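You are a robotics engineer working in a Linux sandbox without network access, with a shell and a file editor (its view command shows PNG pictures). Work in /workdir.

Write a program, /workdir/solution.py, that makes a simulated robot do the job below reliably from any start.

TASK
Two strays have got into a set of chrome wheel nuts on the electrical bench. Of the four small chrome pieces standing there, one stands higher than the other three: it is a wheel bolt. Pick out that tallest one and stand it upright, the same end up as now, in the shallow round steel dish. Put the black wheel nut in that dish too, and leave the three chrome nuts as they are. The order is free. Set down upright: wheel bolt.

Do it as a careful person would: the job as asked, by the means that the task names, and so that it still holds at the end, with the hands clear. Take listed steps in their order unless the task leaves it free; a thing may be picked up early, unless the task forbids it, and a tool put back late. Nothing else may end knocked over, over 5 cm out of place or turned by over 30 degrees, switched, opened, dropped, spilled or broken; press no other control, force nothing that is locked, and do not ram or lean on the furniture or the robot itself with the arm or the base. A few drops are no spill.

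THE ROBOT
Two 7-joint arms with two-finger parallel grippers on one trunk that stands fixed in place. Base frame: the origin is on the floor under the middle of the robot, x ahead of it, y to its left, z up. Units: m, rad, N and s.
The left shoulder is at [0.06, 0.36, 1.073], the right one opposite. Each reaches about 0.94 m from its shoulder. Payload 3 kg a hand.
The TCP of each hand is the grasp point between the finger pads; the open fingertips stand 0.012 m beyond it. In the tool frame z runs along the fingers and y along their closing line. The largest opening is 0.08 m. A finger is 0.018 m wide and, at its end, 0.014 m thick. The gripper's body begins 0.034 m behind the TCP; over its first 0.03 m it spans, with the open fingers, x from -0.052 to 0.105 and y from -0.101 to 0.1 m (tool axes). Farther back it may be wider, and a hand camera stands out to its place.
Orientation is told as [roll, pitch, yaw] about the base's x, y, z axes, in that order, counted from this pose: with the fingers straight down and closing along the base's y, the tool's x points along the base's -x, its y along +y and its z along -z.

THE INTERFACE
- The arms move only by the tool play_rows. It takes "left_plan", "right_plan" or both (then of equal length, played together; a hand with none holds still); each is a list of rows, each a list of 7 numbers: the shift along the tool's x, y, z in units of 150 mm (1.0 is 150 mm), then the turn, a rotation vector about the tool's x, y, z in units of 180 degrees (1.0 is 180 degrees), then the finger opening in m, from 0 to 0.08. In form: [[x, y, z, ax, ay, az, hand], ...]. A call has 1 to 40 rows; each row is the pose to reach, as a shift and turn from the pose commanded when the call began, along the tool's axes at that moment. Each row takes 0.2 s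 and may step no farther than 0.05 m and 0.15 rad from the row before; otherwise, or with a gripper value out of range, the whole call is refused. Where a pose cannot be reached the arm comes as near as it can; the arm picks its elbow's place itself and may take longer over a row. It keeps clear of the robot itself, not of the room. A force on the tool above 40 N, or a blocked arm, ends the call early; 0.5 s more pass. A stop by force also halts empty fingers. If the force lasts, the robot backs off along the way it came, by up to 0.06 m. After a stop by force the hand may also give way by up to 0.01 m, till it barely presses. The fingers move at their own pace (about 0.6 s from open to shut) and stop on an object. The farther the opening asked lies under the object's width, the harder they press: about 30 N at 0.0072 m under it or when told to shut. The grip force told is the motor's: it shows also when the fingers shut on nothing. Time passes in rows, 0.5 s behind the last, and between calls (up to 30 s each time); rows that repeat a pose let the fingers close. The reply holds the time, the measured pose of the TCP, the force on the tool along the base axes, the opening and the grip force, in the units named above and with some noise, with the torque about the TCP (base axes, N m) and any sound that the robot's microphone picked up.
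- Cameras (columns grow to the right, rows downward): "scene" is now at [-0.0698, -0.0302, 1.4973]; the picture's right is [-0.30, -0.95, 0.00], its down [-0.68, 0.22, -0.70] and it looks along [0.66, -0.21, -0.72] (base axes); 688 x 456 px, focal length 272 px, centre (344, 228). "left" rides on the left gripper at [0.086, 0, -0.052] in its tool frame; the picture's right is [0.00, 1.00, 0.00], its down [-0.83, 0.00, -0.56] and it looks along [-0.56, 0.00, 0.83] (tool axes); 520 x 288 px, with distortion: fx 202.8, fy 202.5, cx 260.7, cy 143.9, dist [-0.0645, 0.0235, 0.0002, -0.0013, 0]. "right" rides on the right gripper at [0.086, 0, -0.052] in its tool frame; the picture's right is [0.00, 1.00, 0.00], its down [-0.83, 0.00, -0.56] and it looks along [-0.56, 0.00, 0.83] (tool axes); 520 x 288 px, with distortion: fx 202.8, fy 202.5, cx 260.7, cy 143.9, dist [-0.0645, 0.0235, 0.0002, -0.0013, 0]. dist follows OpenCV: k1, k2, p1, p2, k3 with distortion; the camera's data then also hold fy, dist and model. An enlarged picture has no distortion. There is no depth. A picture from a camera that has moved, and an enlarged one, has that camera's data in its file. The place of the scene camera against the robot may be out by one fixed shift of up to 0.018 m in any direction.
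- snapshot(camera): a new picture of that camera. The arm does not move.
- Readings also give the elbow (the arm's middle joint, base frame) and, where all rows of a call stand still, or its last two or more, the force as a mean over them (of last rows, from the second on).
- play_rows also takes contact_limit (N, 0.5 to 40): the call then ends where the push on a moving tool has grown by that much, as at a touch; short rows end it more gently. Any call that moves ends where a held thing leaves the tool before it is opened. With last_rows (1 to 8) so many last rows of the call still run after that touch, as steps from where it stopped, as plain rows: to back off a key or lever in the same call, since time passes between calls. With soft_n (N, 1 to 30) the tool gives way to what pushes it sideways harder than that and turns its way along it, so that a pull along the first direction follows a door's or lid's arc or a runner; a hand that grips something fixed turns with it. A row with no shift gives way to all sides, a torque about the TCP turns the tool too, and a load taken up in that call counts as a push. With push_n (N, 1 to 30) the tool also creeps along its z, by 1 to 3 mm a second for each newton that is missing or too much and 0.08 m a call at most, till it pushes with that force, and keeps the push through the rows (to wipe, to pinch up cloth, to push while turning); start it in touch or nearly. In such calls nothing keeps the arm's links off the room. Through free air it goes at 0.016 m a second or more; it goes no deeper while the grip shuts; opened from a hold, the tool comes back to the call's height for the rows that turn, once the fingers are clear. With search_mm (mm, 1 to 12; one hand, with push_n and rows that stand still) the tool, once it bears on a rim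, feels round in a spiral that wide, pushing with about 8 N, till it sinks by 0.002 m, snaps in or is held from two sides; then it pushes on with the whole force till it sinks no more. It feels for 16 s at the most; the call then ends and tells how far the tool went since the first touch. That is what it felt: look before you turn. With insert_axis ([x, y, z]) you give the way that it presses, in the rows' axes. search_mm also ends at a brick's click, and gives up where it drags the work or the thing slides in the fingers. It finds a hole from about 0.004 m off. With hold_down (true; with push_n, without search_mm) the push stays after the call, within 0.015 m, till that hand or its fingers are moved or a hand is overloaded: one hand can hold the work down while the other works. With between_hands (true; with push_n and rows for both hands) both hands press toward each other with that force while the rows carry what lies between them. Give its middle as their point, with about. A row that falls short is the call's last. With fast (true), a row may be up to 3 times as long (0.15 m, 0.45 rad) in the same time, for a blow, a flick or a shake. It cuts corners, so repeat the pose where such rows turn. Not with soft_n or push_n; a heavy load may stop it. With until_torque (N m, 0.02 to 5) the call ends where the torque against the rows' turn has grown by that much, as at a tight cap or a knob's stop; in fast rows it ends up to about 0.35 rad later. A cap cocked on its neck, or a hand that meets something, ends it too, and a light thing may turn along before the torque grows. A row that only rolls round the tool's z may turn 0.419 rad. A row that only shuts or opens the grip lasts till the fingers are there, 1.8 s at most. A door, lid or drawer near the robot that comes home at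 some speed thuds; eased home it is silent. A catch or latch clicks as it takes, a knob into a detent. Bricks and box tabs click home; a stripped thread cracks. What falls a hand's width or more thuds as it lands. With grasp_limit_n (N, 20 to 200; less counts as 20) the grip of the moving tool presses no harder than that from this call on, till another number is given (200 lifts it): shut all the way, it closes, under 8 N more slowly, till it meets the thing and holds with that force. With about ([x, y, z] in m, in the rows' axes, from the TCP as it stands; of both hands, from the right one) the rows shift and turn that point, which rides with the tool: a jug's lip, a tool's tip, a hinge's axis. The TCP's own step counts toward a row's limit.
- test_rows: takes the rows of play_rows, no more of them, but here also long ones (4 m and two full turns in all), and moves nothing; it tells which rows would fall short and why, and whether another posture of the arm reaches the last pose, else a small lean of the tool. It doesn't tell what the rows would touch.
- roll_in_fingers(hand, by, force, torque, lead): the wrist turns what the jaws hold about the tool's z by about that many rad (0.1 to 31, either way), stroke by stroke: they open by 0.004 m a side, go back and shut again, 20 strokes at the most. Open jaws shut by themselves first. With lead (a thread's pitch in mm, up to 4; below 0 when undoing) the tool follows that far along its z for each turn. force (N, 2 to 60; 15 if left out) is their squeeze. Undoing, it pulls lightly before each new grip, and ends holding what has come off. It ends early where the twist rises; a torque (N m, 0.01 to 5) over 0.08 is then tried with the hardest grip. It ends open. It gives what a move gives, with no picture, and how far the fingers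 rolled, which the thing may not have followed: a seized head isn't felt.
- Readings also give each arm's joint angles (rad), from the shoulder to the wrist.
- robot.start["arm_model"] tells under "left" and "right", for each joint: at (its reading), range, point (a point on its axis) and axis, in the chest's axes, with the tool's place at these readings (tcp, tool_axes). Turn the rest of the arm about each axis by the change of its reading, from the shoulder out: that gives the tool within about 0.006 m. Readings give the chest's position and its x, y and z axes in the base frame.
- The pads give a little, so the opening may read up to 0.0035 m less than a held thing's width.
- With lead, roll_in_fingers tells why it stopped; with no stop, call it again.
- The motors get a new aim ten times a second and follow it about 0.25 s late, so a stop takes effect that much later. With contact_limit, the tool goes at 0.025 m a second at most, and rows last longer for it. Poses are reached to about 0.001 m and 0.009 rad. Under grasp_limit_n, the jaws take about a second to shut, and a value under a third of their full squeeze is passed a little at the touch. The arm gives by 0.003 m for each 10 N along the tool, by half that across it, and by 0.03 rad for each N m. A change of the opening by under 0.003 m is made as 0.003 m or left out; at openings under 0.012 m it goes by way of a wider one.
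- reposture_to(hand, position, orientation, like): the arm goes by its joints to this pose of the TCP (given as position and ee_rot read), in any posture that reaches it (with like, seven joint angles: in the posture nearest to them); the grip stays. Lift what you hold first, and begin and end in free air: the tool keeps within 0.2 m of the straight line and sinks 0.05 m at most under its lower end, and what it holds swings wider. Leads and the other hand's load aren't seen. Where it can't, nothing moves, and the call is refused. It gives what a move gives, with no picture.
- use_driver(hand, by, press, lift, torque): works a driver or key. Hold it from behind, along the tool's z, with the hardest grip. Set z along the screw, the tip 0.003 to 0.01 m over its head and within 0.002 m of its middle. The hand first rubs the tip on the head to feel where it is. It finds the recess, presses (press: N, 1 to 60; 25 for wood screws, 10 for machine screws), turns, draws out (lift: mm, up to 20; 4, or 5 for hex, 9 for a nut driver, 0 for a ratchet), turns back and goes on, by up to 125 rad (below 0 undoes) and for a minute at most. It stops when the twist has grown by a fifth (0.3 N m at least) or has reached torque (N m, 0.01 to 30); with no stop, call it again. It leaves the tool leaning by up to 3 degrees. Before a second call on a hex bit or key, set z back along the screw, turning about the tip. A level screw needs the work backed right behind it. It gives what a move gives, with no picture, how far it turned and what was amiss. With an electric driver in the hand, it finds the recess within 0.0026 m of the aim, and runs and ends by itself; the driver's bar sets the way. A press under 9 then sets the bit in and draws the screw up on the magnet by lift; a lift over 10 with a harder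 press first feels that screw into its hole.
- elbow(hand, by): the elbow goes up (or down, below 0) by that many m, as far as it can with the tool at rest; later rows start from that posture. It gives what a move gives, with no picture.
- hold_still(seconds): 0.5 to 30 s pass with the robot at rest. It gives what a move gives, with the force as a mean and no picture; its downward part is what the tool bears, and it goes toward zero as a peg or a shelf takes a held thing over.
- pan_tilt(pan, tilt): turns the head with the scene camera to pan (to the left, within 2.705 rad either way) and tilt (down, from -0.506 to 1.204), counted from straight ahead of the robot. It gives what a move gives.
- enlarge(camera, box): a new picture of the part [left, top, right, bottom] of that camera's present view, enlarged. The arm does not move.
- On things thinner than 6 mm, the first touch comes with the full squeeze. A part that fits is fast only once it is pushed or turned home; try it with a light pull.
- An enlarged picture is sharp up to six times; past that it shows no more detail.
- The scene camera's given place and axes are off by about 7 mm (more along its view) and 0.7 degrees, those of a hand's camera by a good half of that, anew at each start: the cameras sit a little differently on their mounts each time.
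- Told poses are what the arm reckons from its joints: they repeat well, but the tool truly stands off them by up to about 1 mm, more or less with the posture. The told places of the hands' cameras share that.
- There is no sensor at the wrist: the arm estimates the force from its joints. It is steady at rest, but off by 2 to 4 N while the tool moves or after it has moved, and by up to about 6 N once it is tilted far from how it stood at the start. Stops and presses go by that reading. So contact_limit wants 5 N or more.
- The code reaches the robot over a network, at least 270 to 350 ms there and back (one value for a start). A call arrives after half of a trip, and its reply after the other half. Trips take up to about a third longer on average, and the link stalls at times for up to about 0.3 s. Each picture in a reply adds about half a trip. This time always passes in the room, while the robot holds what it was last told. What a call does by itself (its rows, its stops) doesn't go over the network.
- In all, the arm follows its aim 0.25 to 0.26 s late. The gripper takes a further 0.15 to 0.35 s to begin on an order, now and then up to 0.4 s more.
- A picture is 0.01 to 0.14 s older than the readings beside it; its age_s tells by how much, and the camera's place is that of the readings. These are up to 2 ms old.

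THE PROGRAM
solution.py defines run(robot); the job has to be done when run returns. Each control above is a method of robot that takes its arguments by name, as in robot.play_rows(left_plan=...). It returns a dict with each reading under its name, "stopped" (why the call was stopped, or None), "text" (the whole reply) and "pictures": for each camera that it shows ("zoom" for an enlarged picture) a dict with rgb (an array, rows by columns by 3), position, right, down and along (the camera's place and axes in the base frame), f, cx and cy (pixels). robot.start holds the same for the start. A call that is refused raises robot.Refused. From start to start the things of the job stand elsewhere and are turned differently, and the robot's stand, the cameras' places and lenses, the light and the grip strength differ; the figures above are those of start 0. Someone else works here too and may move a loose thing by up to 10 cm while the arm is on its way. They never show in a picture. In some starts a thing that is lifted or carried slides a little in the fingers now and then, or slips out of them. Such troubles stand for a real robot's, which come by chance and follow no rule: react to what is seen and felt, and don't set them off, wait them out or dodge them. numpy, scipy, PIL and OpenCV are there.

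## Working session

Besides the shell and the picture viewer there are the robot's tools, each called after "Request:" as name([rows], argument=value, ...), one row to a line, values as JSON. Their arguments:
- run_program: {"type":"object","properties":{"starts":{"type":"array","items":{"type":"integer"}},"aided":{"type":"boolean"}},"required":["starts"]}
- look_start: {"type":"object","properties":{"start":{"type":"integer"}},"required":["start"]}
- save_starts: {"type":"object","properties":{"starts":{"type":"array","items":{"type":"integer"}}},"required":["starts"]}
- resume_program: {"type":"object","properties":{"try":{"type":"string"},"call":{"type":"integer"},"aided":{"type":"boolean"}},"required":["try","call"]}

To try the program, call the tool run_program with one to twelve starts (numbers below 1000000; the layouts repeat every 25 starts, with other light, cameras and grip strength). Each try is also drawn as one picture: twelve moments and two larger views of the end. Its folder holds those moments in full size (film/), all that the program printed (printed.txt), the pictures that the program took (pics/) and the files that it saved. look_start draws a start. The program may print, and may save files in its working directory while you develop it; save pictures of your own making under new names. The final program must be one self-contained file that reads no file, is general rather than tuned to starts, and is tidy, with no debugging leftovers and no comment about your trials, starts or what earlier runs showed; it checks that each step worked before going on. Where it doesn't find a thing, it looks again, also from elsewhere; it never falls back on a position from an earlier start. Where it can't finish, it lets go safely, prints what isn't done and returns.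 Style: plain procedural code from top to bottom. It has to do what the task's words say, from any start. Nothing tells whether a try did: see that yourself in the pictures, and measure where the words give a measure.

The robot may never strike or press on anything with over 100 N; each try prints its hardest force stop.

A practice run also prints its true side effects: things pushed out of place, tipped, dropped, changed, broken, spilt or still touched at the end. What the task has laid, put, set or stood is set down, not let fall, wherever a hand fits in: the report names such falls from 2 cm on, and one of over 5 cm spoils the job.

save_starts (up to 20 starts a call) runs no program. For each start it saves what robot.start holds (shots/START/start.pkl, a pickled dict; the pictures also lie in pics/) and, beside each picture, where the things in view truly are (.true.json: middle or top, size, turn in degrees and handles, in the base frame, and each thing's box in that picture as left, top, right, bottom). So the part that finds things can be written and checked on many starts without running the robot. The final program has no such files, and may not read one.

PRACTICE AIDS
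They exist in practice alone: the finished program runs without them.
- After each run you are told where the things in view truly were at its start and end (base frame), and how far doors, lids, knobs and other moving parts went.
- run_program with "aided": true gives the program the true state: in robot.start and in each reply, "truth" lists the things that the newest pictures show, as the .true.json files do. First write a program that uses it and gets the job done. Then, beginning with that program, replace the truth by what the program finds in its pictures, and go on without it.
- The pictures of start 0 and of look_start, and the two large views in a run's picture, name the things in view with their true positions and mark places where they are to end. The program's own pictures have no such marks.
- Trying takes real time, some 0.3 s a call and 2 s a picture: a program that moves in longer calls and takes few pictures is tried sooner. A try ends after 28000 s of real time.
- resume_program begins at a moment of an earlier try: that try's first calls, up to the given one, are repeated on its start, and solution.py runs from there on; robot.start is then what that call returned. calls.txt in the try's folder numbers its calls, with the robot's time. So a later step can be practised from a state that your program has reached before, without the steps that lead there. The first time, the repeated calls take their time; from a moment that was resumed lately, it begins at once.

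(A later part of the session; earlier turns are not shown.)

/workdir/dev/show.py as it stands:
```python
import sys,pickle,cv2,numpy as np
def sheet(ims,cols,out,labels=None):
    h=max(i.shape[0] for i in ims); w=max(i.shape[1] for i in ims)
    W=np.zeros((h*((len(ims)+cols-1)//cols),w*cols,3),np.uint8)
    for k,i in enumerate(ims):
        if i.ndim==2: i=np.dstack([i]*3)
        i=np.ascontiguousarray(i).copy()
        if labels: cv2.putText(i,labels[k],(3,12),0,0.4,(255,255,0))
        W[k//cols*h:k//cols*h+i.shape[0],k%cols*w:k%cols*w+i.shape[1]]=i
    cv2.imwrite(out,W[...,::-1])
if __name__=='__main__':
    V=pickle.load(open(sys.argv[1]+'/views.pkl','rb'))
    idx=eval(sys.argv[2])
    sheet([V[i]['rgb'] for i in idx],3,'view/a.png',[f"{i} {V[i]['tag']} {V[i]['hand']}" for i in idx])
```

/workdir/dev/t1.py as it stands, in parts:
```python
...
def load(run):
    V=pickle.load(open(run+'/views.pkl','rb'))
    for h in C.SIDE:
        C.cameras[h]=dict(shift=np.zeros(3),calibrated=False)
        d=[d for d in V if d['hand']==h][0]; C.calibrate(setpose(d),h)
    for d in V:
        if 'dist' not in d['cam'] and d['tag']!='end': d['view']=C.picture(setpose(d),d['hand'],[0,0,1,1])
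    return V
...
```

```bash
cd /workdir && for r in 3 1 6; do echo ==== $r; grep -vE "^   +(nut|bolt)@|TEST|find_pieces|STOP.*force|set_fingers|route|refine" runs/008_start$r/log.txt | cut -c1-215 | head -42; done
```

```text
==== 3
  17.2    truth 0 wheel bolt ([0.764, 0.062, 0.884], 0)
  17.2    truth 0 top dish ([0.914, -0.03, 0.874], None)
  17.2    truth 0 black wheel nut ([0.683, -0.303, 0.875], 0)
  17.2 calibrate left [-0.2 -2.5  2. ] True [0.3s v0]
  48.7 calibrate right [ 0.  -1.2  5.3] True [0.2s v13]
  93.9 inspect_dish dish@[0.9141, -0.0305, 0.86] ax[0.0, 0.0, 1.0] s0.84 b-1.00 ::  [4.7s v28]
 102.8 survey dish dish@[0.9141, -0.0305, 0.86] ax[0.0, 0.0, 1.0] s0.84 b-1.00 front 0.684 | bolt@[0.7665, 0.0612, 0.86] ax[0.0, 0.0, 1.0] s0.55 b0.86 | nut@[0.684, -0.304, 0.86] ax[0.0, 0.0, 1.0] s1.00 b0.28 [21.1s
 102.8 choose_plan nut turn right cost 0.73 drop 0.0 pick [0.684, -0.304, 0.885, 3.142, -0.524] place [0.714, -0.09, 0.885, 2.269, -0.524] room 6.8 21.1 [0.7s v28]
 118.4 pick_up ok [0.1s v30]
 119.7    STOP stopped in row 4 (right hand): the held thing left the tool; the commanded pose is now the
 121.4 move FAIL right miss [-0.0009, -0.0964, -0.0001, 0.3829, 0.0011] gap 0.0 F [-0.1, 0.6, 2.5] {'step': 0.02} [0.0s v30]
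 126.9 transfer False [0.1s v30]
 133.0    truth 31 black wheel nut ([0.685, -0.281, 0.875], 0)
 229.0 inspect_dish dish@[0.914, -0.0305, 0.86] ax[0.0, 0.0, 1.0] s0.86 b-1.00 ::  [3.6s v57]
 237.1 survey dish dish@[0.914, -0.0305, 0.86] ax[0.0, 0.0, 1.0] s0.86 b-1.00 front 0.578 | bolt@[0.7648, 0.0612, 0.86] ax[0.0, 0.0, 1.0] s0.57 b0.95 | nut@[0.6848, -0.2822, 0.86] ax[0.0, 0.0, 1.0] s1.02 b0.24 [184.
 237.1 choose_plan nut dish right cost 3.10 drop 0.0 pick [0.685, -0.282, 0.885, 2.443, -0.611] place [0.897, -0.04, 0.899, 3.665, -0.611] room 4.2 0.1 [0.2s v57]
 251.2 pick_up ok [0.1s v59]
 258.9    truth 60 black wheel nut ([0.896, -0.04, 0.953], 0)
 260.4    STOP stopped in row 1 (right hand): the held thing left the tool; the commanded pose is now the
 261.0 move FAIL right miss [0.0001, -0.0002, 0.0501, -0.0027, 0.0019] gap 0.0 F [1.2, -0.4, 3.6] {'step': 0.003, 'contact_limit': 7} [0.0s v60]
 261.0 lower False dz 64.1 F [1.2, -0.4, 3.6] [0.0s v60]
 266.5 transfer False [0.2s v60]
 273.2    truth 61 black wheel nut ([0.897, -0.043, 0.889], 0)
 370.8 inspect_dish dish@[0.9149, -0.0311, 0.86] ax[0.0, 0.0, 1.0] s0.81 b-1.00 :: nut@[0.8977, -0.0437, 0.874] ax[0.0, 0.0, 1.0] s0.74 b0.21 [3.7s v87]
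 378.6 survey dish dish@[0.9149, -0.0311, 0.86] ax[0.0, 0.0, 1.0] s0.81 b-1.00 front 0.700 | bolt@[0.7665, 0.0623, 0.86] ax[0.0, 0.0, 1.0] s0.54 b0.86 | nut@[0.8977, -0.0437, 0.874] ax[0.0, 0.0, 1.0] s0.74 b0.21 [17
 378.6 choose_plan NONE nut@[0.8977, -0.0437, 0.874] ax[0.0, 0.0, 1.0] s0.74 b0.21 [0.2s v87]
 378.6 choose_plan bolt turn right cost 1.27 drop 0.0 pick [0.767, 0.062, 0.898, 4.014, -0.436] place [0.88, -0.39, 0.898, 2.618, -0.436] room 2.0 15.3 [0.2s v87]
 398.1 pick_up ok [0.1s v89]
 413.8    STOP stopped in row 21 (right hand): the held thing left the tool; the commanded pose is now th
 418.6 move FAIL right miss [-0.0008, 0.0004, 0.1017, -0.004, 0.0003] gap 0.0 F [-2.2, 0.1, 2.9] {'step': 0.003, 'contact_limit': 7} [0.0s v89]
 418.6 lower False dz 115.7 F [-2.2, 0.1, 2.9] [0.0s v89]
 423.8 transfer False [0.2s v89]
 429.8    truth 90 wheel bolt ([0.821, -0.361, 0.868], 96)
 522.9 inspect_dish dish@[0.9149, -0.0302, 0.86] ax[0.0, 0.0, 1.0] s0.83 b-1.00 :: nut@[0.8968, -0.0432, 0.874] ax[0.0, 0.0, 1.0] s0.77 b0.23 [4.1s v116]
 531.3 survey dish dish@[0.9149, -0.0302, 0.86] ax[0.0, 0.0, 1.0] s0.83 b-1.00 front 0.587 | bolt@[0.8195, -0.3605, 0.86] ax[-0.86, 0.5, -0.1] s0.46 b1.04 | nut@[0.8968, -0.0432, 0.874] ax[0.0, 0.0, 1.0] s0.77 b0.23
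 531.3 choose_plan NONE bolt@[0.8195, -0.3605, 0.86] ax[-0.86, 0.5, -0.1] s0.46 b1.04 [0.0s v116]
 627.6 inspect_dish dish@[0.9149, -0.0302, 0.86] ax[0.0, 0.0, 1.0] s0.83 b-1.00 :: nut@[0.8977, -0.0428, 0.874] ax[0.0, 0.0, 1.0] s0.72 b0.22 [4.2s v143]
 636.1 survey dish dish@[0.9149, -0.0302, 0.86] ax[0.0, 0.0, 1.0] s0.83 b-1.00 front 0.578 | bolt@[0.7465, 0.644, 0.86] ax[-0.0, -1.0, -0.1] s0.42 b0.76 | nut@[0.8977, -0.0428, 0.874] ax[0.0, 0.0, 1.0] s0.72 b0.22 [
 636.1 choose_plan NONE bolt@[0.7465, 0.644, 0.86] ax[-0.0, -1.0, -0.1] s0.42 b0.76 [0.3s v143]
 736.5 move FAIL right miss [-0.0366, -0.0647, 0.0054, 0.0036, 0.027] gap 0.0794 F [-1.3, -1.1, 3.3] {} [0.0s v167]
 741.5 inspect_dish dish@[0.9141, -0.0311, 0.86] ax[0.0, 0.0, 1.0] s0.81 b-1.00 :: nut@[0.896, -0.0428, 0.874] ax[-0.0, -0.0, -1.0] s0.78 b0.23 [4.3s v170]
 750.7 survey dish dish@[0.9141, -0.0311, 0.86] ax[0.0, 0.0, 1.0] s0.81 b-1.00 front 0.580 | bolt@[0.7482, 0.63, 0.86] ax[-0.0, -1.0, -0.1] s0.43 b0.70 | nut@[0.896, -0.0428, 0.874] ax[-0.0, -0.0, -1.0] s0.78 b0.23 
==== 1
  16.6    truth 0 wheel bolt ([0.729, 0.293, 0.884], 0)
  16.6    truth 0 top dish ([0.753, -0.17, 0.874], None)
  16.6    truth 0 black wheel nut ([0.72, -0.328, 0.875], 0)
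  16.6 calibrate left [ 2.5  2.5 -9.2] True [0.4s v0]
  47.4 calibrate right [ 0.5 -2.   4.5] True [0.3s v13]
  94.7 inspect_dish dish@[0.7523, -0.1709, 0.86] ax[0.0, 0.0, 1.0] s0.71 b-1.00 ::  [4.7s v28]
 102.6 survey dish dish@[0.7523, -0.1709, 0.86] ax[0.0, 0.0, 1.0] s0.71 b-1.00 front 0.713 | bolt@[0.7935, 0.523, 0.86] ax[0.0, 0.0, 1.0] s0.50 b0.67 | nut@[0.7188, -0.33, 0.86] ax[0.0, 0.0, 1.0] s1.02 b0.22 [22.1s 
 102.6 choose_plan nut dish right cost 0.64 drop 0.0 pick [0.719, -0.33, 0.885, 3.142, 0.087] place [0.762, -0.188, 0.899, 2.094, 0.087] room 8.2 8.6 [0.9s v28]
 119.8 pick_up ok [0.1s v30]
 119.8    STOP stopped in row 8 (right hand): the held thing left the tool; the commanded pose is now the
 122.0 move FAIL right miss [-0.0004, -0.0004, -0.0156, -0.0007, -0.002] gap 0.0 F [-1.6, -0.4, -2.2] {'step': 0.02} [0.0s v30]
 126.8 transfer False [0.2s v30]
 131.4    truth 31 black wheel nut ([0.773, -0.235, 0.871], 90)
 229.9 inspect_dish dish@[0.7523, -0.1709, 0.86] ax[0.0, 0.0, 1.0] s0.70 b-1.00 :: nut@[0.7309, -0.1951, 0.874] ax[-0.68, -0.73, 0.0] s0.30 b0.98 [3.5s v57]
 236.7 survey dish dish@[0.7523, -0.1709, 0.86] ax[0.0, 0.0, 1.0] s0.70 b-1.00 front 0.684 | bolt@[0.7318, 0.2935, 0.86] ax[0.0, 0.0, 1.0] s0.58 b0.66 [126.5s v57]
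 236.7 choose_plan bolt dish left cost 1.45 drop 0.0 pick [0.732, 0.294, 0.898, -2.793, 0.349] place [0.735, -0.161, 0.912, -1.047, 0.349] room 6.3 0.6 [0.1s v57]
 252.3 pick_up ok [0.1s v59]
 252.3    STOP stopped in row 4 (left hand): the held thing left the tool; the commanded pose is now the 
 253.9 move FAIL left miss [-0.0006, -0.0002, -0.1396, 0.0008, -0.002] gap 0.0 F [0.5, -0.1, -1.7] {'step': 0.02} [0.0s v59]
 259.0 transfer False [0.1s v59]
 264.0    truth 60 wheel bolt ([0.734, 0.289, 0.884], 0)
 362.4 inspect_dish dish@[0.7523, -0.1709, 0.86] ax[0.0, 0.0, 1.0] s0.69 b-1.00 :: nut@[0.7295, -0.1937, 0.874] ax[-0.71, -0.71, 0.0] s0.31 b0.99 | nut@[0.7186, -0.1428, 0.874] ax[-0.71, 0.71, 0.0] s0.32 b0.73 [3.7s
 370.0 survey dish dish@[0.7523, -0.1709, 0.86] ax[0.0, 0.0, 1.0] s0.69 b-1.00 front 0.675 | bolt@[0.737, 0.29, 0.86] ax[0.0, 0.0, 1.0] s0.56 b0.66 [162.5s v86]
 370.0 choose_plan bolt turn left cost 1.05 drop 0.0 pick [0.737, 0.29, 0.898, -1.745, 0.087] place [0.765, 0.18, 0.898, -1.92, 0.087] room 9.9 16.4 [0.2s v86]
 387.1 pick_up ok [0.1s v88]
 401.5 move FAIL left miss [-0.0005, -0.0002, 0.005, -0.0003, -0.0003] gap 0.0115 F [1.4, -0.6, 1.8] {'step': 0.001, 'contact_limit': 5} [0.0s v88]
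 401.5 lower True dz 1.0 F [1.4, -0.6, 1.8] [0.0s v88]
 406.9 transfer True [0.1s v88]
 412.5    truth 89 wheel bolt ([0.765, 0.18, 0.884], 0)
 511.4 inspect_dish dish@[0.7523, -0.1706, 0.86] ax[0.0, 0.0, 1.0] s0.69 b-1.00 :: nut@[0.7305, -0.1945, 0.874] ax[-0.68, -0.73, 0.0] s0.31 b0.96 [4.7s v115]
 519.2 survey dish dish@[0.7523, -0.1706, 0.86] ax[0.0, 0.0, 1.0] s0.69 b-1.00 front 0.681 | bolt@[0.8465, 0.6265, 0.86] ax[-0.0, -1.0, -0.1] s0.59 b0.74 [156.6s v115]
 519.2 choose_plan NONE bolt@[0.8465, 0.6265, 0.86] ax[-0.0, -1.0, -0.1] s0.59 b0.74 [0.0s v115]
 622.2 inspect_dish dish@[0.7523, -0.1709, 0.86] ax[0.0, 0.0, 1.0] s0.73 b-1.00 :: nut@[0.7281, -0.1923, 0.874] ax[-0.77, -0.63, 0.0] s0.31 b0.94 [4.6s v142]
 630.8 survey dish dish@[0.7523, -0.1709, 0.86] ax[0.0, 0.0, 1.0] s0.73 b-1.00 front 0.677 | bolt@[0.7935, 0.6265, 0.86] ax[-0.0, -1.0, -0.1] s0.57 b0.73 | nut@[0.6648, 0.543, 0.86] ax[0.97, -0.26, 0.0] s0.39 b0.27 
 630.8 choose_plan NONE nut@[0.6648, 0.543, 0.86] ax[0.97, -0.26, 0.0] s0.39 b0.27 [0.7s v142]
 630.8 choose_plan NONE bolt@[0.7935, 0.6265, 0.86] ax[-0.0, -1.0, -0.1] s0.57 b0.73 [0.0s v142]
 737.8 inspect_dish dish@[0.7523, -0.1709, 0.86] ax[0.0, 0.0, 1.0] s0.71 b-1.00 :: nut@[0.7292, -0.1934, 0.874] ax[-0.71, -0.71, 0.0] s0.30 b0.94 [4.5s v169]
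 745.7 survey dish dish@[0.7523, -0.1709, 0.86] ax[0.0, 0.0, 1.0] s0.71 b-1.00 front 0.670 | bolt@[0.8482, 0.6282, 0.86] ax[-0.0, -1.0, -0.1] s0.62 b0.71 [158.5s v169]
 745.7 choose_plan NONE bolt@[0.8482, 0.6282, 0.86] ax[-0.0, -1.0, -0.1] s0.62 b0.71 [0.0s v169]
 846.9 inspect_dish dish@[0.7521, -0.1715, 0.86] ax[0.0, 0.0, 1.0] s0.69 b-1.00 ::  [4.8s v196]
 854.8 survey dish dish@[0.7521, -0.1715, 0.86] ax[0.0, 0.0, 1.0] s0.69 b-1.00 front 0.713 | bolt@[0.7935, 0.6265, 0.86] ax[-0.0, -1.0, -0.1] s0.55 b0.68 [165.9s v196]
 854.8 choose_plan NONE bolt@[0.7935, 0.6265, 0.86] ax[-0.0, -1.0, -0.1] s0.55 b0.68 [0.1s v196]
==== 6
  16.6    truth 0 wheel bolt ([0.811, 0.227, 0.884], 0)
  16.6    truth 0 top dish ([0.916, 0.073, 0.874], None)
  16.6    truth 0 black wheel nut ([0.796, -0.045, 0.875], 0)
  16.6 calibrate left [-3.  -0.7 11. ] True [0.4s v0]
  47.0 calibrate right [-0.2 -1.2  3. ] True [0.3s v13]
  98.0 move FAIL left miss [0.0132, 0.1016, -0.002, 0.0038, 0.001] gap 0.0799 F [-0.6, -0.9, -0.4] {} [0.0s v26]
 100.0 inspect_dish dish@[0.9149, 0.0729, 0.86] ax[0.0, 0.0, 1.0] s0.76 b-1.00 :: nut@[0.8843, 0.0962, 0.874] ax[-0.0, -0.0, -1.0] s0.34 b0.93 [4.5s v28]
 108.7 survey dish dish@[0.9149, 0.0729, 0.86] ax[0.0, 0.0, 1.0] s0.76 b-1.00 front 0.672 | bolt@[0.8118, 0.2282, 0.86] ax[0.0, 0.0, 1.0] s0.48 b0.84 | nut@[0.7952, -0.0448, 0.86] ax[0.0, 0.0, 1.0] s1.04 b0.24 [23.0
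 108.7 choose_plan nut turn right cost 1.74 drop 0.0 pick [0.795, -0.045, 0.885, 2.443, -0.349] place [0.792, 0.0, 0.885, 3.316, -0.349] room 2.5 7.6 [0.7s v28]
 116.5    truth 29 black wheel nut ([0.751, 0.002, 0.875], 0)
 116.5 pick_up NONE [0.0s v29]
 116.5 transfer False [0.0s v29]
 126.7    truth 30 black wheel nut ([0.744, 0.01, 0.875], 0)
 226.2 move FAIL left miss [0.0115, 0.0982, 0.0007, -0.0024, -0.004] gap 0.0799 F [-0.1, -1.2, -0.7] {} [0.0s v54]
 228.2 inspect_dish dish@[0.9149, 0.0729, 0.86] ax[0.0, 0.0, 1.0] s0.78 b-1.00 :: nut@[0.8834, 0.0949, 0.874] ax[-0.0, -0.0, -1.0] s0.31 b0.99 [3.3s v56]
 235.7 survey dish dish@[0.9149, 0.0729, 0.86] ax[0.0, 0.0, 1.0] s0.78 b-1.00 front 0.660 | bolt@[0.6682, 0.3682, 0.86] ax[-1.0, 0.0, -0.1] s0.46 b0.67 | nut@[0.7448, 0.01, 0.86] ax[0.0, 0.0, 1.0] s1.03 b0.19 [186.9
 235.7 choose_plan NONE nut@[0.7448, 0.01, 0.86] ax[0.0, 0.0, 1.0] s1.03 b0.19 [0.2s v56]
 235.7 choose_plan NONE bolt@[0.6682, 0.3682, 0.86] ax[-1.0, 0.0, -0.1] s0.46 b0.67 [0.0s v56]
 338.1 move FAIL left miss [0.0123, 0.1003, -0.0016, -0.0018, -0.006] gap 0.0799 F [-0.5, -1.9, -0.1] {} [0.0s v81]
 340.1 inspect_dish dish@[0.9157, 0.0729, 0.86] ax[0.0, 0.0, 1.0] s0.74 b-1.00 ::  [4.3s v83]
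 348.6 survey dish dish@[0.9157, 0.0729, 0.86] ax[0.0, 0.0, 1.0] s0.74 b-1.00 front 0.697 | bolt@[0.8118, 0.2282, 0.86] ax[0.0, 0.0, 1.0] s0.52 b0.85 | nut@[0.744, 0.01, 0.86] ax[0.0, 0.0, 1.0] s1.02 b0.20 [185.2s v
 348.6 choose_plan nut turn left cost 1.46 drop 0.0 pick [0.744, 0.01, 0.885, -0.175, -0.087] place [0.847, 0.39, 0.885, -1.745, -0.087] room 2.9 14.1 [0.4s v83]
 369.4 pick_up ok [0.1s v85]
 402.3 move FAIL left miss [0.0004, -0.0001, 0.0097, -0.0069, -0.0057] gap 0.0184 F [-0.6, -1.7, 1.1] {'step': 0.001, 'contact_limit': 5} [0.0s v85]
 405.8 move FAIL left miss [0.0005, -0.0002, 0.0096, -0.0017, -0.0007] gap 0.0184 F [-0.8, -1.5, 0.4] {'step': 0.001, 'contact_limit': 5} [0.0s v85]
 409.2 move FAIL left miss [0.0003, 0.0007, 0.0096, 0.0003, -0.0007] gap 0.0184 F [-0.1, -1.6, -0.4] {'step': 0.001, 'contact_limit': 5} [0.0s v85]
 410.3 lower True dz 8.6 F [0.3, -0.9, -1.9] [0.0s v85]
 415.9 transfer True [0.3s v85]
 422.4    truth 86 black wheel nut ([0.848, 0.394, 0.875], 0)
 528.0 move FAIL left miss [0.0124, 0.1006, -0.001, -0.0005, -0.0] gap 0.0796 F [-0.6, -1.0, -0.8] {} [0.0s v110]
 530.0 inspect_dish dish@[0.9157, 0.0729, 0.86] ax[0.0, 0.0, 1.0] s0.76 b-1.00 :: nut@[0.8837, 0.0949, 0.874] ax[-0.0, -0.0, -1.0] s0.33 b0.97 [4.3s v112]
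 539.2 survey dish dish@[0.9157, 0.0729, 0.86] ax[0.0, 0.0, 1.0] s0.76 b-1.00 front 0.708 | bolt@[0.8118, 0.2248, 0.86] ax[0.0, 0.0, 1.0] s0.47 b0.81 | nut@[0.8465, 0.3935, 0.86] ax[0.0, 0.0, 1.0] s1.06 b0.26 [200.8
 539.2 choose_plan nut dish left cost 2.79 drop 0.0 pick [0.847, 0.394, 0.885, -2.967, -0.524] place [0.896, 0.073, 0.899, -3.316, -0.524] room 6.5 0.8 [0.2s v112]
 559.9 pick_up ok [0.1s v114]
 559.9    STOP stopped in row 4 (left hand): the held thing left the tool; the commanded pose is now the 
 561.5 move FAIL left miss [-0.0001, 0.0001, -0.1889, 0.0, 0.0] gap 0.0 F [-0.8, -2.2, -1.0] {'step': 0.02} [0.0s v114]
 566.7 transfer False [0.3s v114]
 571.6    truth 115 black wheel nut ([0.847, 0.393, 0.875], 0)
 673.3 move FAIL left miss [0.0112, 0.0996, -0.0017, -0.0005, -0.004] gap 0.0799 F [-0.2, -0.2, -0.8] {} [0.0s v139]
 675.3 inspect_dish dish@[0.9149, 0.0729, 0.86] ax[0.0, 0.0, 1.0] s0.78 b-1.00 :: nut@[0.8837, 0.1021, 0.874] ax[-0.75, 0.66, 0.0] s0.37 b0.79 [4.6s v141]
 684.0 survey dish dish@[0.9149, 0.0729, 0.86] ax[0.0, 0.0, 1.0] s0.78 b-1.00 front 0.768 | bolt@[0.8118, 0.2282, 0.86] ax[0.0, 0.0, 1.0] s0.47 b0.90 | nut@[0.8448, 0.3918, 0.86] ax[0.0, 0.0, 1.0] s1.08 b0.26 [201.5
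 684.0 choose_plan NONE nut@[0.8448, 0.3918, 0.86] ax[0.0, 0.0, 1.0] s1.08 b0.26 [0.3s v141]
```

```bash
cd /workdir && python3 - <<'E'
import pickle,numpy as np,cv2,sys
sys.path.insert(0,'dev')
from show import sheet
ims=[]
for r in [0,3,1,6]:
    E=pickle.load(open(f'runs/008_start{r}/scenes.pkl','rb'))
    for e in E[:2]:
        H=((e['field']<0)*np.arange(56)).max(2)*0.005
        c=cv2.applyColorMap(np.clip(H/0.2*255,0,255).astype('u1'),cv2.COLORMAP_TURBO)[...,::-1]*(H>0)[...,None]
        ims.append(cv2.resize(c[::-1,::-1].astype('u1'),None,fx=3,fy=3,interpolation=cv2.INTER_NEAREST))
sheet(ims,2,'view/a.png')
E
```

```text
(no output)
```

View /workdir/view/a.png

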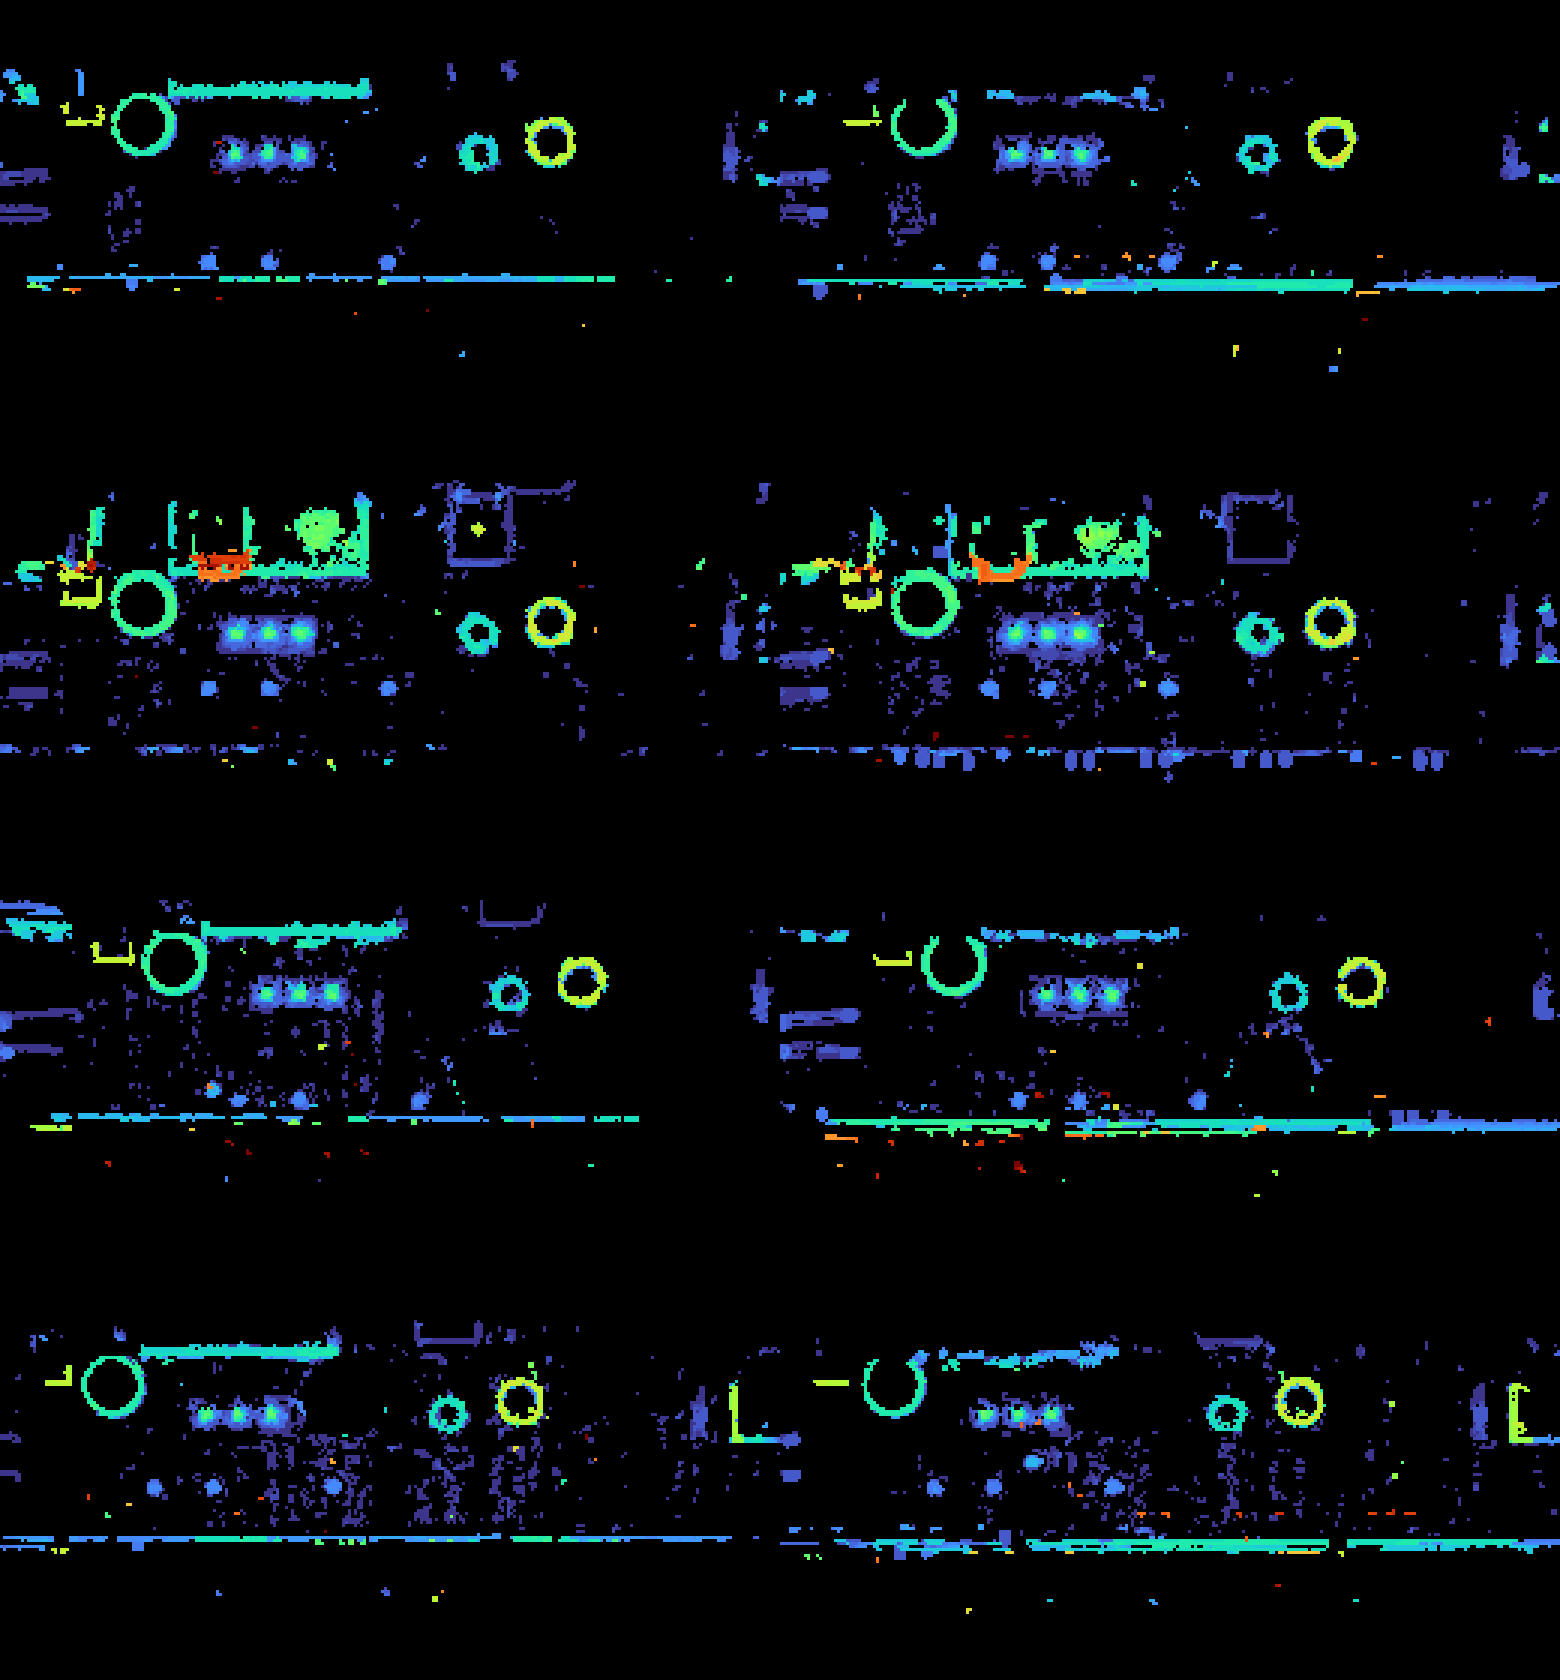

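```bash
cd /workdir && for r in 0 3 1 6; do echo ==== $r; grep -E "pick_up ok|left the tool|lower |truth.*(nut|bolt)|route" runs/008_start$r/log.txt | cut -c1-130; done; du -sh runs; df -h /workdir | tail -1
```

```text
==== 0
  16.6    truth 0 wheel bolt ([0.778, -0.02, 0.884], 0)
  16.6    truth 0 black wheel nut ([0.759, -0.252, 0.875], 0)
 117.4 pick_up ok [0.1s v30]
 117.4 route [[0.759, -0.253, 0.921], [0.755, -0.227, 0.921], [0.765, -0.15, 0.921]] [0.0s v30]
 131.7 lower True dz 0.8 F [-1.3, -1.2, 0.9] [0.0s v30]
 142.5    truth 31 black wheel nut ([0.764, -0.15, 0.875], 0)
 265.5 pick_up ok [0.1s v59]
 265.5 route [[0.765, -0.15, 0.975], [0.785, -0.18, 0.975], [0.785, -0.27, 0.975]] [0.0s v59]
 290.3 lower True dz 14.8 F [-0.1, 0.5, 0.9] [0.0s v59]
 305.7    truth 60 black wheel nut ([0.786, -0.268, 0.875], 0)
 430.6 pick_up ok [0.1s v88]
 430.6 route [[0.787, -0.267, 0.954], [0.794, -0.16, 0.954], [0.875, 0.017, 0.954]] [0.0s v88]
 442.1 route [[0.854, -0.029, 0.988], [0.794, -0.148, 0.988], [0.786, -0.267, 0.988]] [0.0s v88]
 460.3 lower True dz 0.4 F [-0.8, 1.2, 2.4] [0.0s v88]
 471.9    truth 89 black wheel nut ([0.786, -0.267, 0.875], 0)
 596.6 pick_up ok [0.1s v117]
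 596.6 route [[0.787, -0.266, 0.984], [0.76, -0.196, 0.984], [0.875, 0.017, 0.984]] [0.1s v117]
 608.5 route [[0.85, -0.032, 1.018], [0.76, -0.179, 1.018], [0.787, -0.266, 1.018]] [0.0s v117]
 630.6 lower True dz 0.7 F [-0.3, 1.3, 2.0] [0.0s v117]
 641.4    truth 118 black wheel nut ([0.787, -0.266, 0.875], 0)
 767.5 pick_up ok [0.1s v146]
 767.5 route [[0.786, -0.267, 1.01], [0.79, -0.234, 1.01], [0.77, -0.18, 1.01]] [0.1s v146]
 769.8    STOP stopped in row 2 (right hand): the held thing left the tool; the commanded pose is now the
 782.4    truth 147 black wheel nut ([0.84, -0.122, 0.87], 90)
 912.7 pick_up ok [0.1s v175]
 912.7 route [[0.779, -0.021, 1.022], [0.874, 0.021, 1.022], [0.892, 0.047, 1.022]] [0.1s v175]
 918.7    truth 176 wheel bolt ([0.891, 0.048, 1.009], 1)
 933.4 lower True dz -0.2 F [0.5, -0.6, 1.2] [0.0s v176]
 940.8    truth 177 wheel bolt ([0.892, 0.046, 0.898], 0)
1794.5 pick_up ok [0.2s v372]
1794.5 route [[0.839, -0.119, 0.952], [0.88, -0.052, 0.952], [0.871, 0.015, 0.952]] [0.0s v372]
1801.7    truth 373 wheel bolt ([0.891, 0.046, 0.898], 0)
1801.7    truth 373 black wheel nut ([0.873, 0.017, 0.941], 90)
1810.9 lower True dz 0.2 F [-0.7, 1.9, 0.9] [0.0s v373]
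1818.0    truth 374 black wheel nut ([0.874, 0.016, 0.884], 90)
==== 3
  17.2    truth 0 wheel bolt ([0.764, 0.062, 0.884], 0)
  17.2    truth 0 black wheel nut ([0.683, -0.303, 0.875], 0)
 118.4 pick_up ok [0.1s v30]
 118.4 route [[0.684, -0.303, 0.92], [0.684, -0.143, 0.92], [0.714, -0.09, 0.92]] [0.0s v30]
 119.7    STOP stopped in row 4 (right hand): the held thing left the tool; the commanded pose is now the
 133.0    truth 31 black wheel nut ([0.685, -0.281, 0.875], 0)
 251.2 pick_up ok [0.1s v59]
 251.2 route [[0.685, -0.282, 0.964], [0.698, -0.101, 0.964], [0.897, -0.04, 0.964]] [0.0s v59]
 258.9    truth 60 black wheel nut ([0.896, -0.04, 0.953], 0)
 260.4    STOP stopped in row 1 (right hand): the held thing left the tool; the commanded pose is now the
 261.0 lower False dz 64.1 F [1.2, -0.4, 3.6] [0.0s v60]
 273.2    truth 61 black wheel nut ([0.897, -0.043, 0.889], 0)
 398.1 pick_up ok [0.1s v89]
 398.1 route [[0.764, 0.062, 1.14], [0.851, -0.061, 1.14], [0.88, -0.39, 1.14]] [0.1s v89]
 413.8    STOP stopped in row 21 (right hand): the held thing left the tool; the commanded pose is now th
 418.6 lower False dz 115.7 F [-2.2, 0.1, 2.9] [0.0s v89]
 429.8    truth 90 wheel bolt ([0.821, -0.361, 0.868], 96)
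==== 1
  16.6    truth 0 wheel bolt ([0.729, 0.293, 0.884], 0)
  16.6    truth 0 black wheel nut ([0.72, -0.328, 0.875], 0)
 119.8 pick_up ok [0.1s v30]
 119.8 route [[0.72, -0.327, 1.034], [0.72, -0.223, 1.034], [0.762, -0.188, 1.034]] [0.1s v30]
 119.8    STOP stopped in row 8 (right hand): the held thing left the tool; the commanded pose is now the
 131.4    truth 31 black wheel nut ([0.773, -0.235, 0.871], 90)
 252.3 pick_up ok [0.1s v59]
 252.3 route [[0.728, 0.292, 1.107], [0.744, 0.179, 1.107], [0.719, -0.149, 1.107]] [0.1s v59]
 252.3    STOP stopped in row 4 (left hand): the held thing left the tool; the commanded pose is now the 
 264.0    truth 60 wheel bolt ([0.734, 0.289, 0.884], 0)
 387.1 pick_up ok [0.1s v88]
 387.1 route [[0.734, 0.289, 0.969], [0.775, 0.221, 0.969], [0.765, 0.18, 0.969]] [0.0s v88]
 401.5 lower True dz 1.0 F [1.4, -0.6, 1.8] [0.0s v88]
 412.5    truth 89 wheel bolt ([0.765, 0.18, 0.884], 0)
==== 6
  16.6    truth 0 wheel bolt ([0.811, 0.227, 0.884], 0)
  16.6    truth 0 black wheel nut ([0.796, -0.045, 0.875], 0)
 116.5    truth 29 black wheel nut ([0.751, 0.002, 0.875], 0)
 126.7    truth 30 black wheel nut ([0.744, 0.01, 0.875], 0)
 369.4 pick_up ok [0.1s v85]
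 369.4 route [[0.706, 0.029, 1.14], [0.726, 0.071, 1.14], [0.811, 0.389, 1.14]] [0.1s v85]
 410.3 lower True dz 8.6 F [0.3, -0.9, -1.9] [0.0s v85]
 422.4    truth 86 black wheel nut ([0.848, 0.394, 0.875], 0)
 559.9 pick_up ok [0.1s v114]
 559.9 route [[0.847, 0.393, 1.139], [0.828, 0.353, 1.139], [0.875, 0.08, 1.139]] [0.2s v114]
 559.9    STOP stopped in row 4 (left hand): the held thing left the tool; the commanded pose is now the 
 571.6    truth 115 black wheel nut ([0.847, 0.393, 0.875], 0)
 818.1 pick_up ok [0.1s v170]
 818.1 route [[0.848, 0.394, 0.92], [0.836, 0.393, 0.92], [0.826, 0.39, 0.92]] [0.0s v170]
 828.6 lower True dz -0.5 F [-0.8, -1.0, 2.1] [0.0s v170]
 839.0    truth 171 black wheel nut ([0.826, 0.39, 0.875], 0)
 962.9 pick_up ok [0.1s v199]
 962.9 route [[0.827, 0.39, 1.14], [0.807, 0.023, 1.14], [0.809, -0.026, 1.14]] [0.1s v199]
 976.3 route [[0.806, 0.059, 1.14], [0.816, 0.225, 1.14], [0.827, 0.39, 1.14]] [0.0s v199]
1007.0 lower True dz 0.6 F [-1.6, -3.0, -0.2] [0.0s v199]
1017.5    truth 200 black wheel nut ([0.826, 0.391, 0.875], 0)
1146.3 pick_up ok [0.1s v228]
1146.3 route [[0.826, 0.391, 0.994], [0.805, 0.352, 0.994], [0.898, 0.083, 0.994]] [0.1s v228]
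1148.4    STOP stopped in row 3 (left hand): the held thing left the tool; the commanded pose is now the 
1160.6    truth 229 black wheel nut ([0.796, 0.381, 0.87], 90)
1292.9 pick_up ok [0.2s v257]
1292.9 route [[0.793, 0.382, 1.0], [0.738, 0.275, 1.0], [0.742, 0.239, 1.0]] [0.1s v257]
1316.2 lower True dz 1.3 F [-0.7, -1.8, 0.2] [0.0s v257]
1330.7    truth 258 black wheel nut ([0.739, 0.239, 0.87], 90)
1470.4 pick_up ok [0.2s v286]
1470.4 route [[0.735, 0.239, 1.065], [0.755, 0.333, 1.065], [0.862, 0.39, 1.065]] [0.1s v286]
1500.0 lower True dz -0.6 F [-0.8, -2.5, 1.1] [0.0s v286]
1511.5    truth 287 black wheel nut ([0.858, 0.39, 0.87], 90)
1644.3 pick_up ok [0.2s v315]
1644.3 route [[0.864, 0.389, 0.94], [0.808, 0.341, 0.94], [0.802, -0.001, 0.94]] [0.0s v315]
1657.0 route [[0.802, 0.074, 0.974], [0.808, 0.35, 0.974], [0.864, 0.39, 0.974]] [0.0s v315]
1694.1 lower True dz 1.8 F [0.2, -3.3, 2.1] [0.0s v315]
1705.0    truth 316 black wheel nut ([0.858, 0.388, 0.87], 90)
1829.7 pick_up ok [0.2s v344]
1829.7 route [[0.862, 0.387, 1.052], [0.797, 0.308, 1.052], [0.894, 0.074, 1.052]] [0.1s v344]
1829.7    STOP stopped in row 7 (left hand): the held thing left the tool; the commanded pose is now the 
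1842.0    truth 345 black wheel nut ([0.901, 0.396, 0.87], 90)
1973.9 pick_up ok [0.1s v373]
1973.9 route [[0.811, 0.227, 1.007], [0.888, 0.092, 1.007], [0.895, 0.073, 1.007]] [0.0s v373]
1984.3 route [[0.88, 0.104, 1.041], [0.848, 0.151, 1.041], [0.811, 0.227, 1.041]] [0.0s v373]
2010.2 lower True dz 0.6 F [-1.8, -2.0, -0.4] [0.0s v373]
2021.2    truth 374 wheel bolt ([0.812, 0.229, 0.884], 0)
2150.5 pick_up ok [0.1s v402]
2150.5 route [[0.811, 0.229, 1.082], [0.883, 0.112, 1.082], [0.895, 0.073, 1.082]] [0.1s v402]
2161.0 route [[0.88, 0.118, 1.116], [0.863, 0.132, 1.116], [0.812, 0.229, 1.116]] [0.0s v402]
2190.8 lower True dz 1.2 F [-2.6, -3.8, 1.1] [0.0s v402]
1.5G	runs
/dev/vda        252G  2.9G   79G   4% /
```

View /workdir/runs/008_start6/film.png

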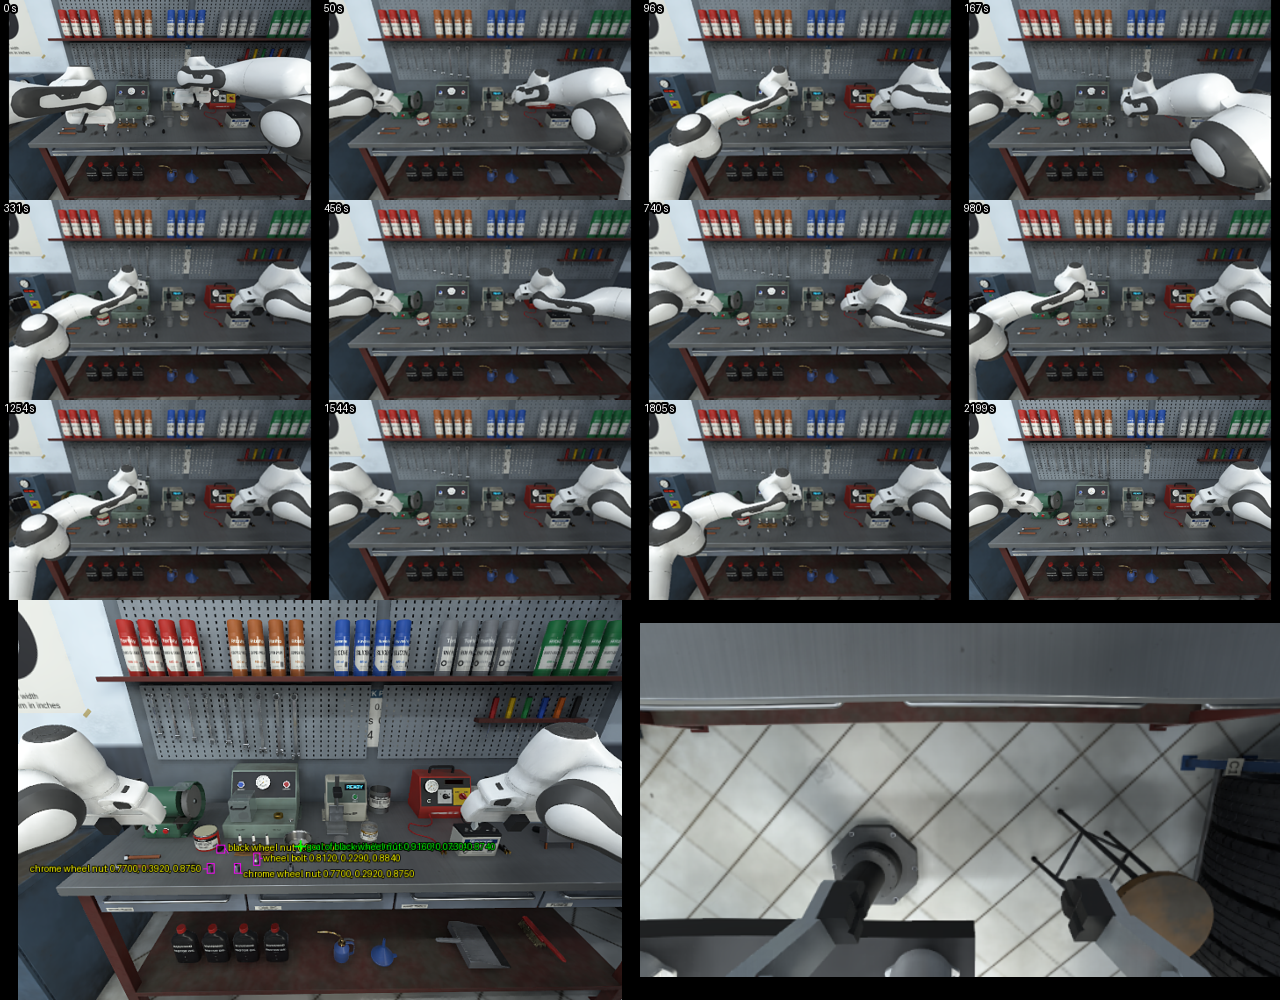

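```bash
cd /workdir && python3 - <<'E'
import pickle
d=pickle.load(open('shots/0/start.pkl','rb'))
for h in ('left','right'):
    m=d['arm_model'][h]
    print(h,type(m))
    for k,v in (m.items() if isinstance(m,dict) else enumerate(m)):
        if isinstance(v,list) and isinstance(v[0],dict):
            for j in v: print('  ',j)
        else: print(' ',k,v)
E
awk '$2>90 && $2<101' runs/008_start6/calls.txt; grep -h "move FAIL" runs/008_start*/log.txt | grep -v "contact\|gap 0.0 " | cut -c1-110 | awk 'NR%3==0' | head -20; grep -h TEST runs/008_start*/log.txt | sed 's/.*(row [0-9]*: //; s/;.*//' | sort | uniq -c | sort -rn | head
```

```text
left <class 'dict'>
  at [0.22288, 0.11729, 0.08029, 1.60204, -0.00942, 1.42175, 0.30369]
  range [[-2.86234, 2.86234], [-1.72788, 1.72788], [-2.86234, 2.86234], [0.10472, 3.03687], [-2.86234, 2.86234], [-0.57596, 3.12414], [-3.64774, 2.07694]]
  point [[0.06, 0.36, 0.0], [0.06, 0.36, 0.0], [0.0961, 0.3518, 0.3138], [0.1742, 0.3273, 0.3042], [0.5485, 0.2107, 0.3292], [0.5485, 0.2107, 0.3292], [0.6325, 0.1843, 0.2222]]
  axis [[0.0, 0.0, -1.0], [0.2211, 0.9753, 0.0], [-0.1141, 0.0259, -0.9931], [0.2981, 0.9545, -0.0094], [-0.9437, 0.2961, 0.1475], [0.2994, 0.9541, -0.0002], [-0.0009, 0.0004, 1.0]]
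  slides [False, False, False, False, False, False, False]
  tcp [0.6326, 0.1843, 0.1222]
  tool_axes [[-1.0, 0.0004, -0.0009], [0.0004, 1.0, -0.0004], [0.0009, -0.0004, -1.0]]
right <class 'dict'>
  at [0.07871, -0.27786, 0.07854, 2.19702, 0.02269, 1.22156, 0.14608]
  range [[-2.86234, 2.86234], [-1.72788, 1.72788], [-2.86234, 2.86234], [0.10472, 3.03687], [-2.86234, 2.86234], [-0.57596, 3.12414], [-3.64774, 2.07694]]
  point [[0.06, -0.36, 0.0], [0.06, -0.36, 0.0], [-0.0264, -0.3668, 0.3039], [0.0519, -0.3541, 0.3264], [0.4365, -0.2955, 0.2726], [0.4365, -0.2955, 0.2726], [0.5236, -0.2827, 0.1656]]
  axis [[0.0, 0.0, 1.0], [-0.0787, 0.9969, 0.0], [-0.2734, -0.0216, 0.9617], [-0.1536, 0.9879, -0.0215], [0.9296, 0.1371, -0.3421], [-0.146, 0.9893, -0.0002], [0.0, -0.0002, -1.0]]
  slides [False, False, False, False, False, False, False]
  tcp [0.5236, -0.2827, 0.0656]
  tool_axes [[-1.0, -0.0004, 0.0], [-0.0004, 1.0, -0.0002], [0.0, -0.0002, -1.0]]
57 90.5 s play_rows
58 90.9 s enlarge
59 92.7 s play_rows
60 93.8 s play_rows
61 94.9 s play_rows
62 95.9 s play_rows
63 97.0 s play_rows
64 98.0 s play_rows
65 98.4 s enlarge
66 100.0 s play_rows
67 100.4 s enlarge
 442.1 move FAIL right miss [-0.0207, -0.046, -0.0009, -0.1473, 0.0049] gap 0.0206 F [-1.1, 1.1, 2.2] {'step':
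 737.4 move FAIL left miss [0.0121, 0.1099, -0.001, -0.0044, -0.002] gap 0.0801 F [-0.4, 0.3, 2.4] {} [0.0s v1
1172.7 move FAIL left miss [0.0157, 0.1159, -0.0009, -0.0007, -0.008] gap 0.0794 F [0.7, 1.3, 1.0] {} [0.0s v2
1527.3 move FAIL left miss [0.0129, 0.1126, 0.0008, 0.0027, -0.005] gap 0.0794 F [0.1, 1.6, 0.7] {} [0.0s v313
 736.5 move FAIL right miss [-0.0366, -0.0647, 0.0054, 0.0036, 0.027] gap 0.0794 F [-1.3, -1.1, 3.3] {} [0.0s 
  98.0 move FAIL left miss [0.0132, 0.1016, -0.002, 0.0038, 0.001] gap 0.0799 F [-0.6, -0.9, -0.4] {} [0.0s v2
 528.0 move FAIL left miss [0.0124, 0.1006, -0.001, -0.0005, -0.0] gap 0.0796 F [-0.6, -1.0, -0.8] {} [0.0s v1
 937.2 move FAIL left miss [0.0127, 0.1, -0.0013, 0.0019, -0.006] gap 0.0799 F [-0.6, -1.6, -0.1] {} [0.0s v19
1262.4 move FAIL left miss [0.0112, 0.0975, -0.0005, -0.0015, -0.007] gap 0.0799 F [-0.6, -1.9, -0.3] {} [0.0s
1657.0 move FAIL left miss [-0.0001, 0.0747, -0.0003, 0.0319, -0.0015] gap 0.0204 F [-0.4, -1.0, -0.9] {'step'
1944.2 move FAIL left miss [0.0128, 0.1009, -0.0011, 0.0004, -0.002] gap 0.0799 F [-1.5, -1.4, -1.0] {} [0.0s 
2122.7 move FAIL left miss [0.0106, 0.0984, -0.0013, -0.0004, -0.005] gap 0.0799 F [-0.7, -1.8, -0.5] {} [0.0s
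     19 joint 7 at its end (1 is at the shoulder)
      7 joint 2, 7 at its end (1 is at the shoulder)
      2 the arm is stretched
```

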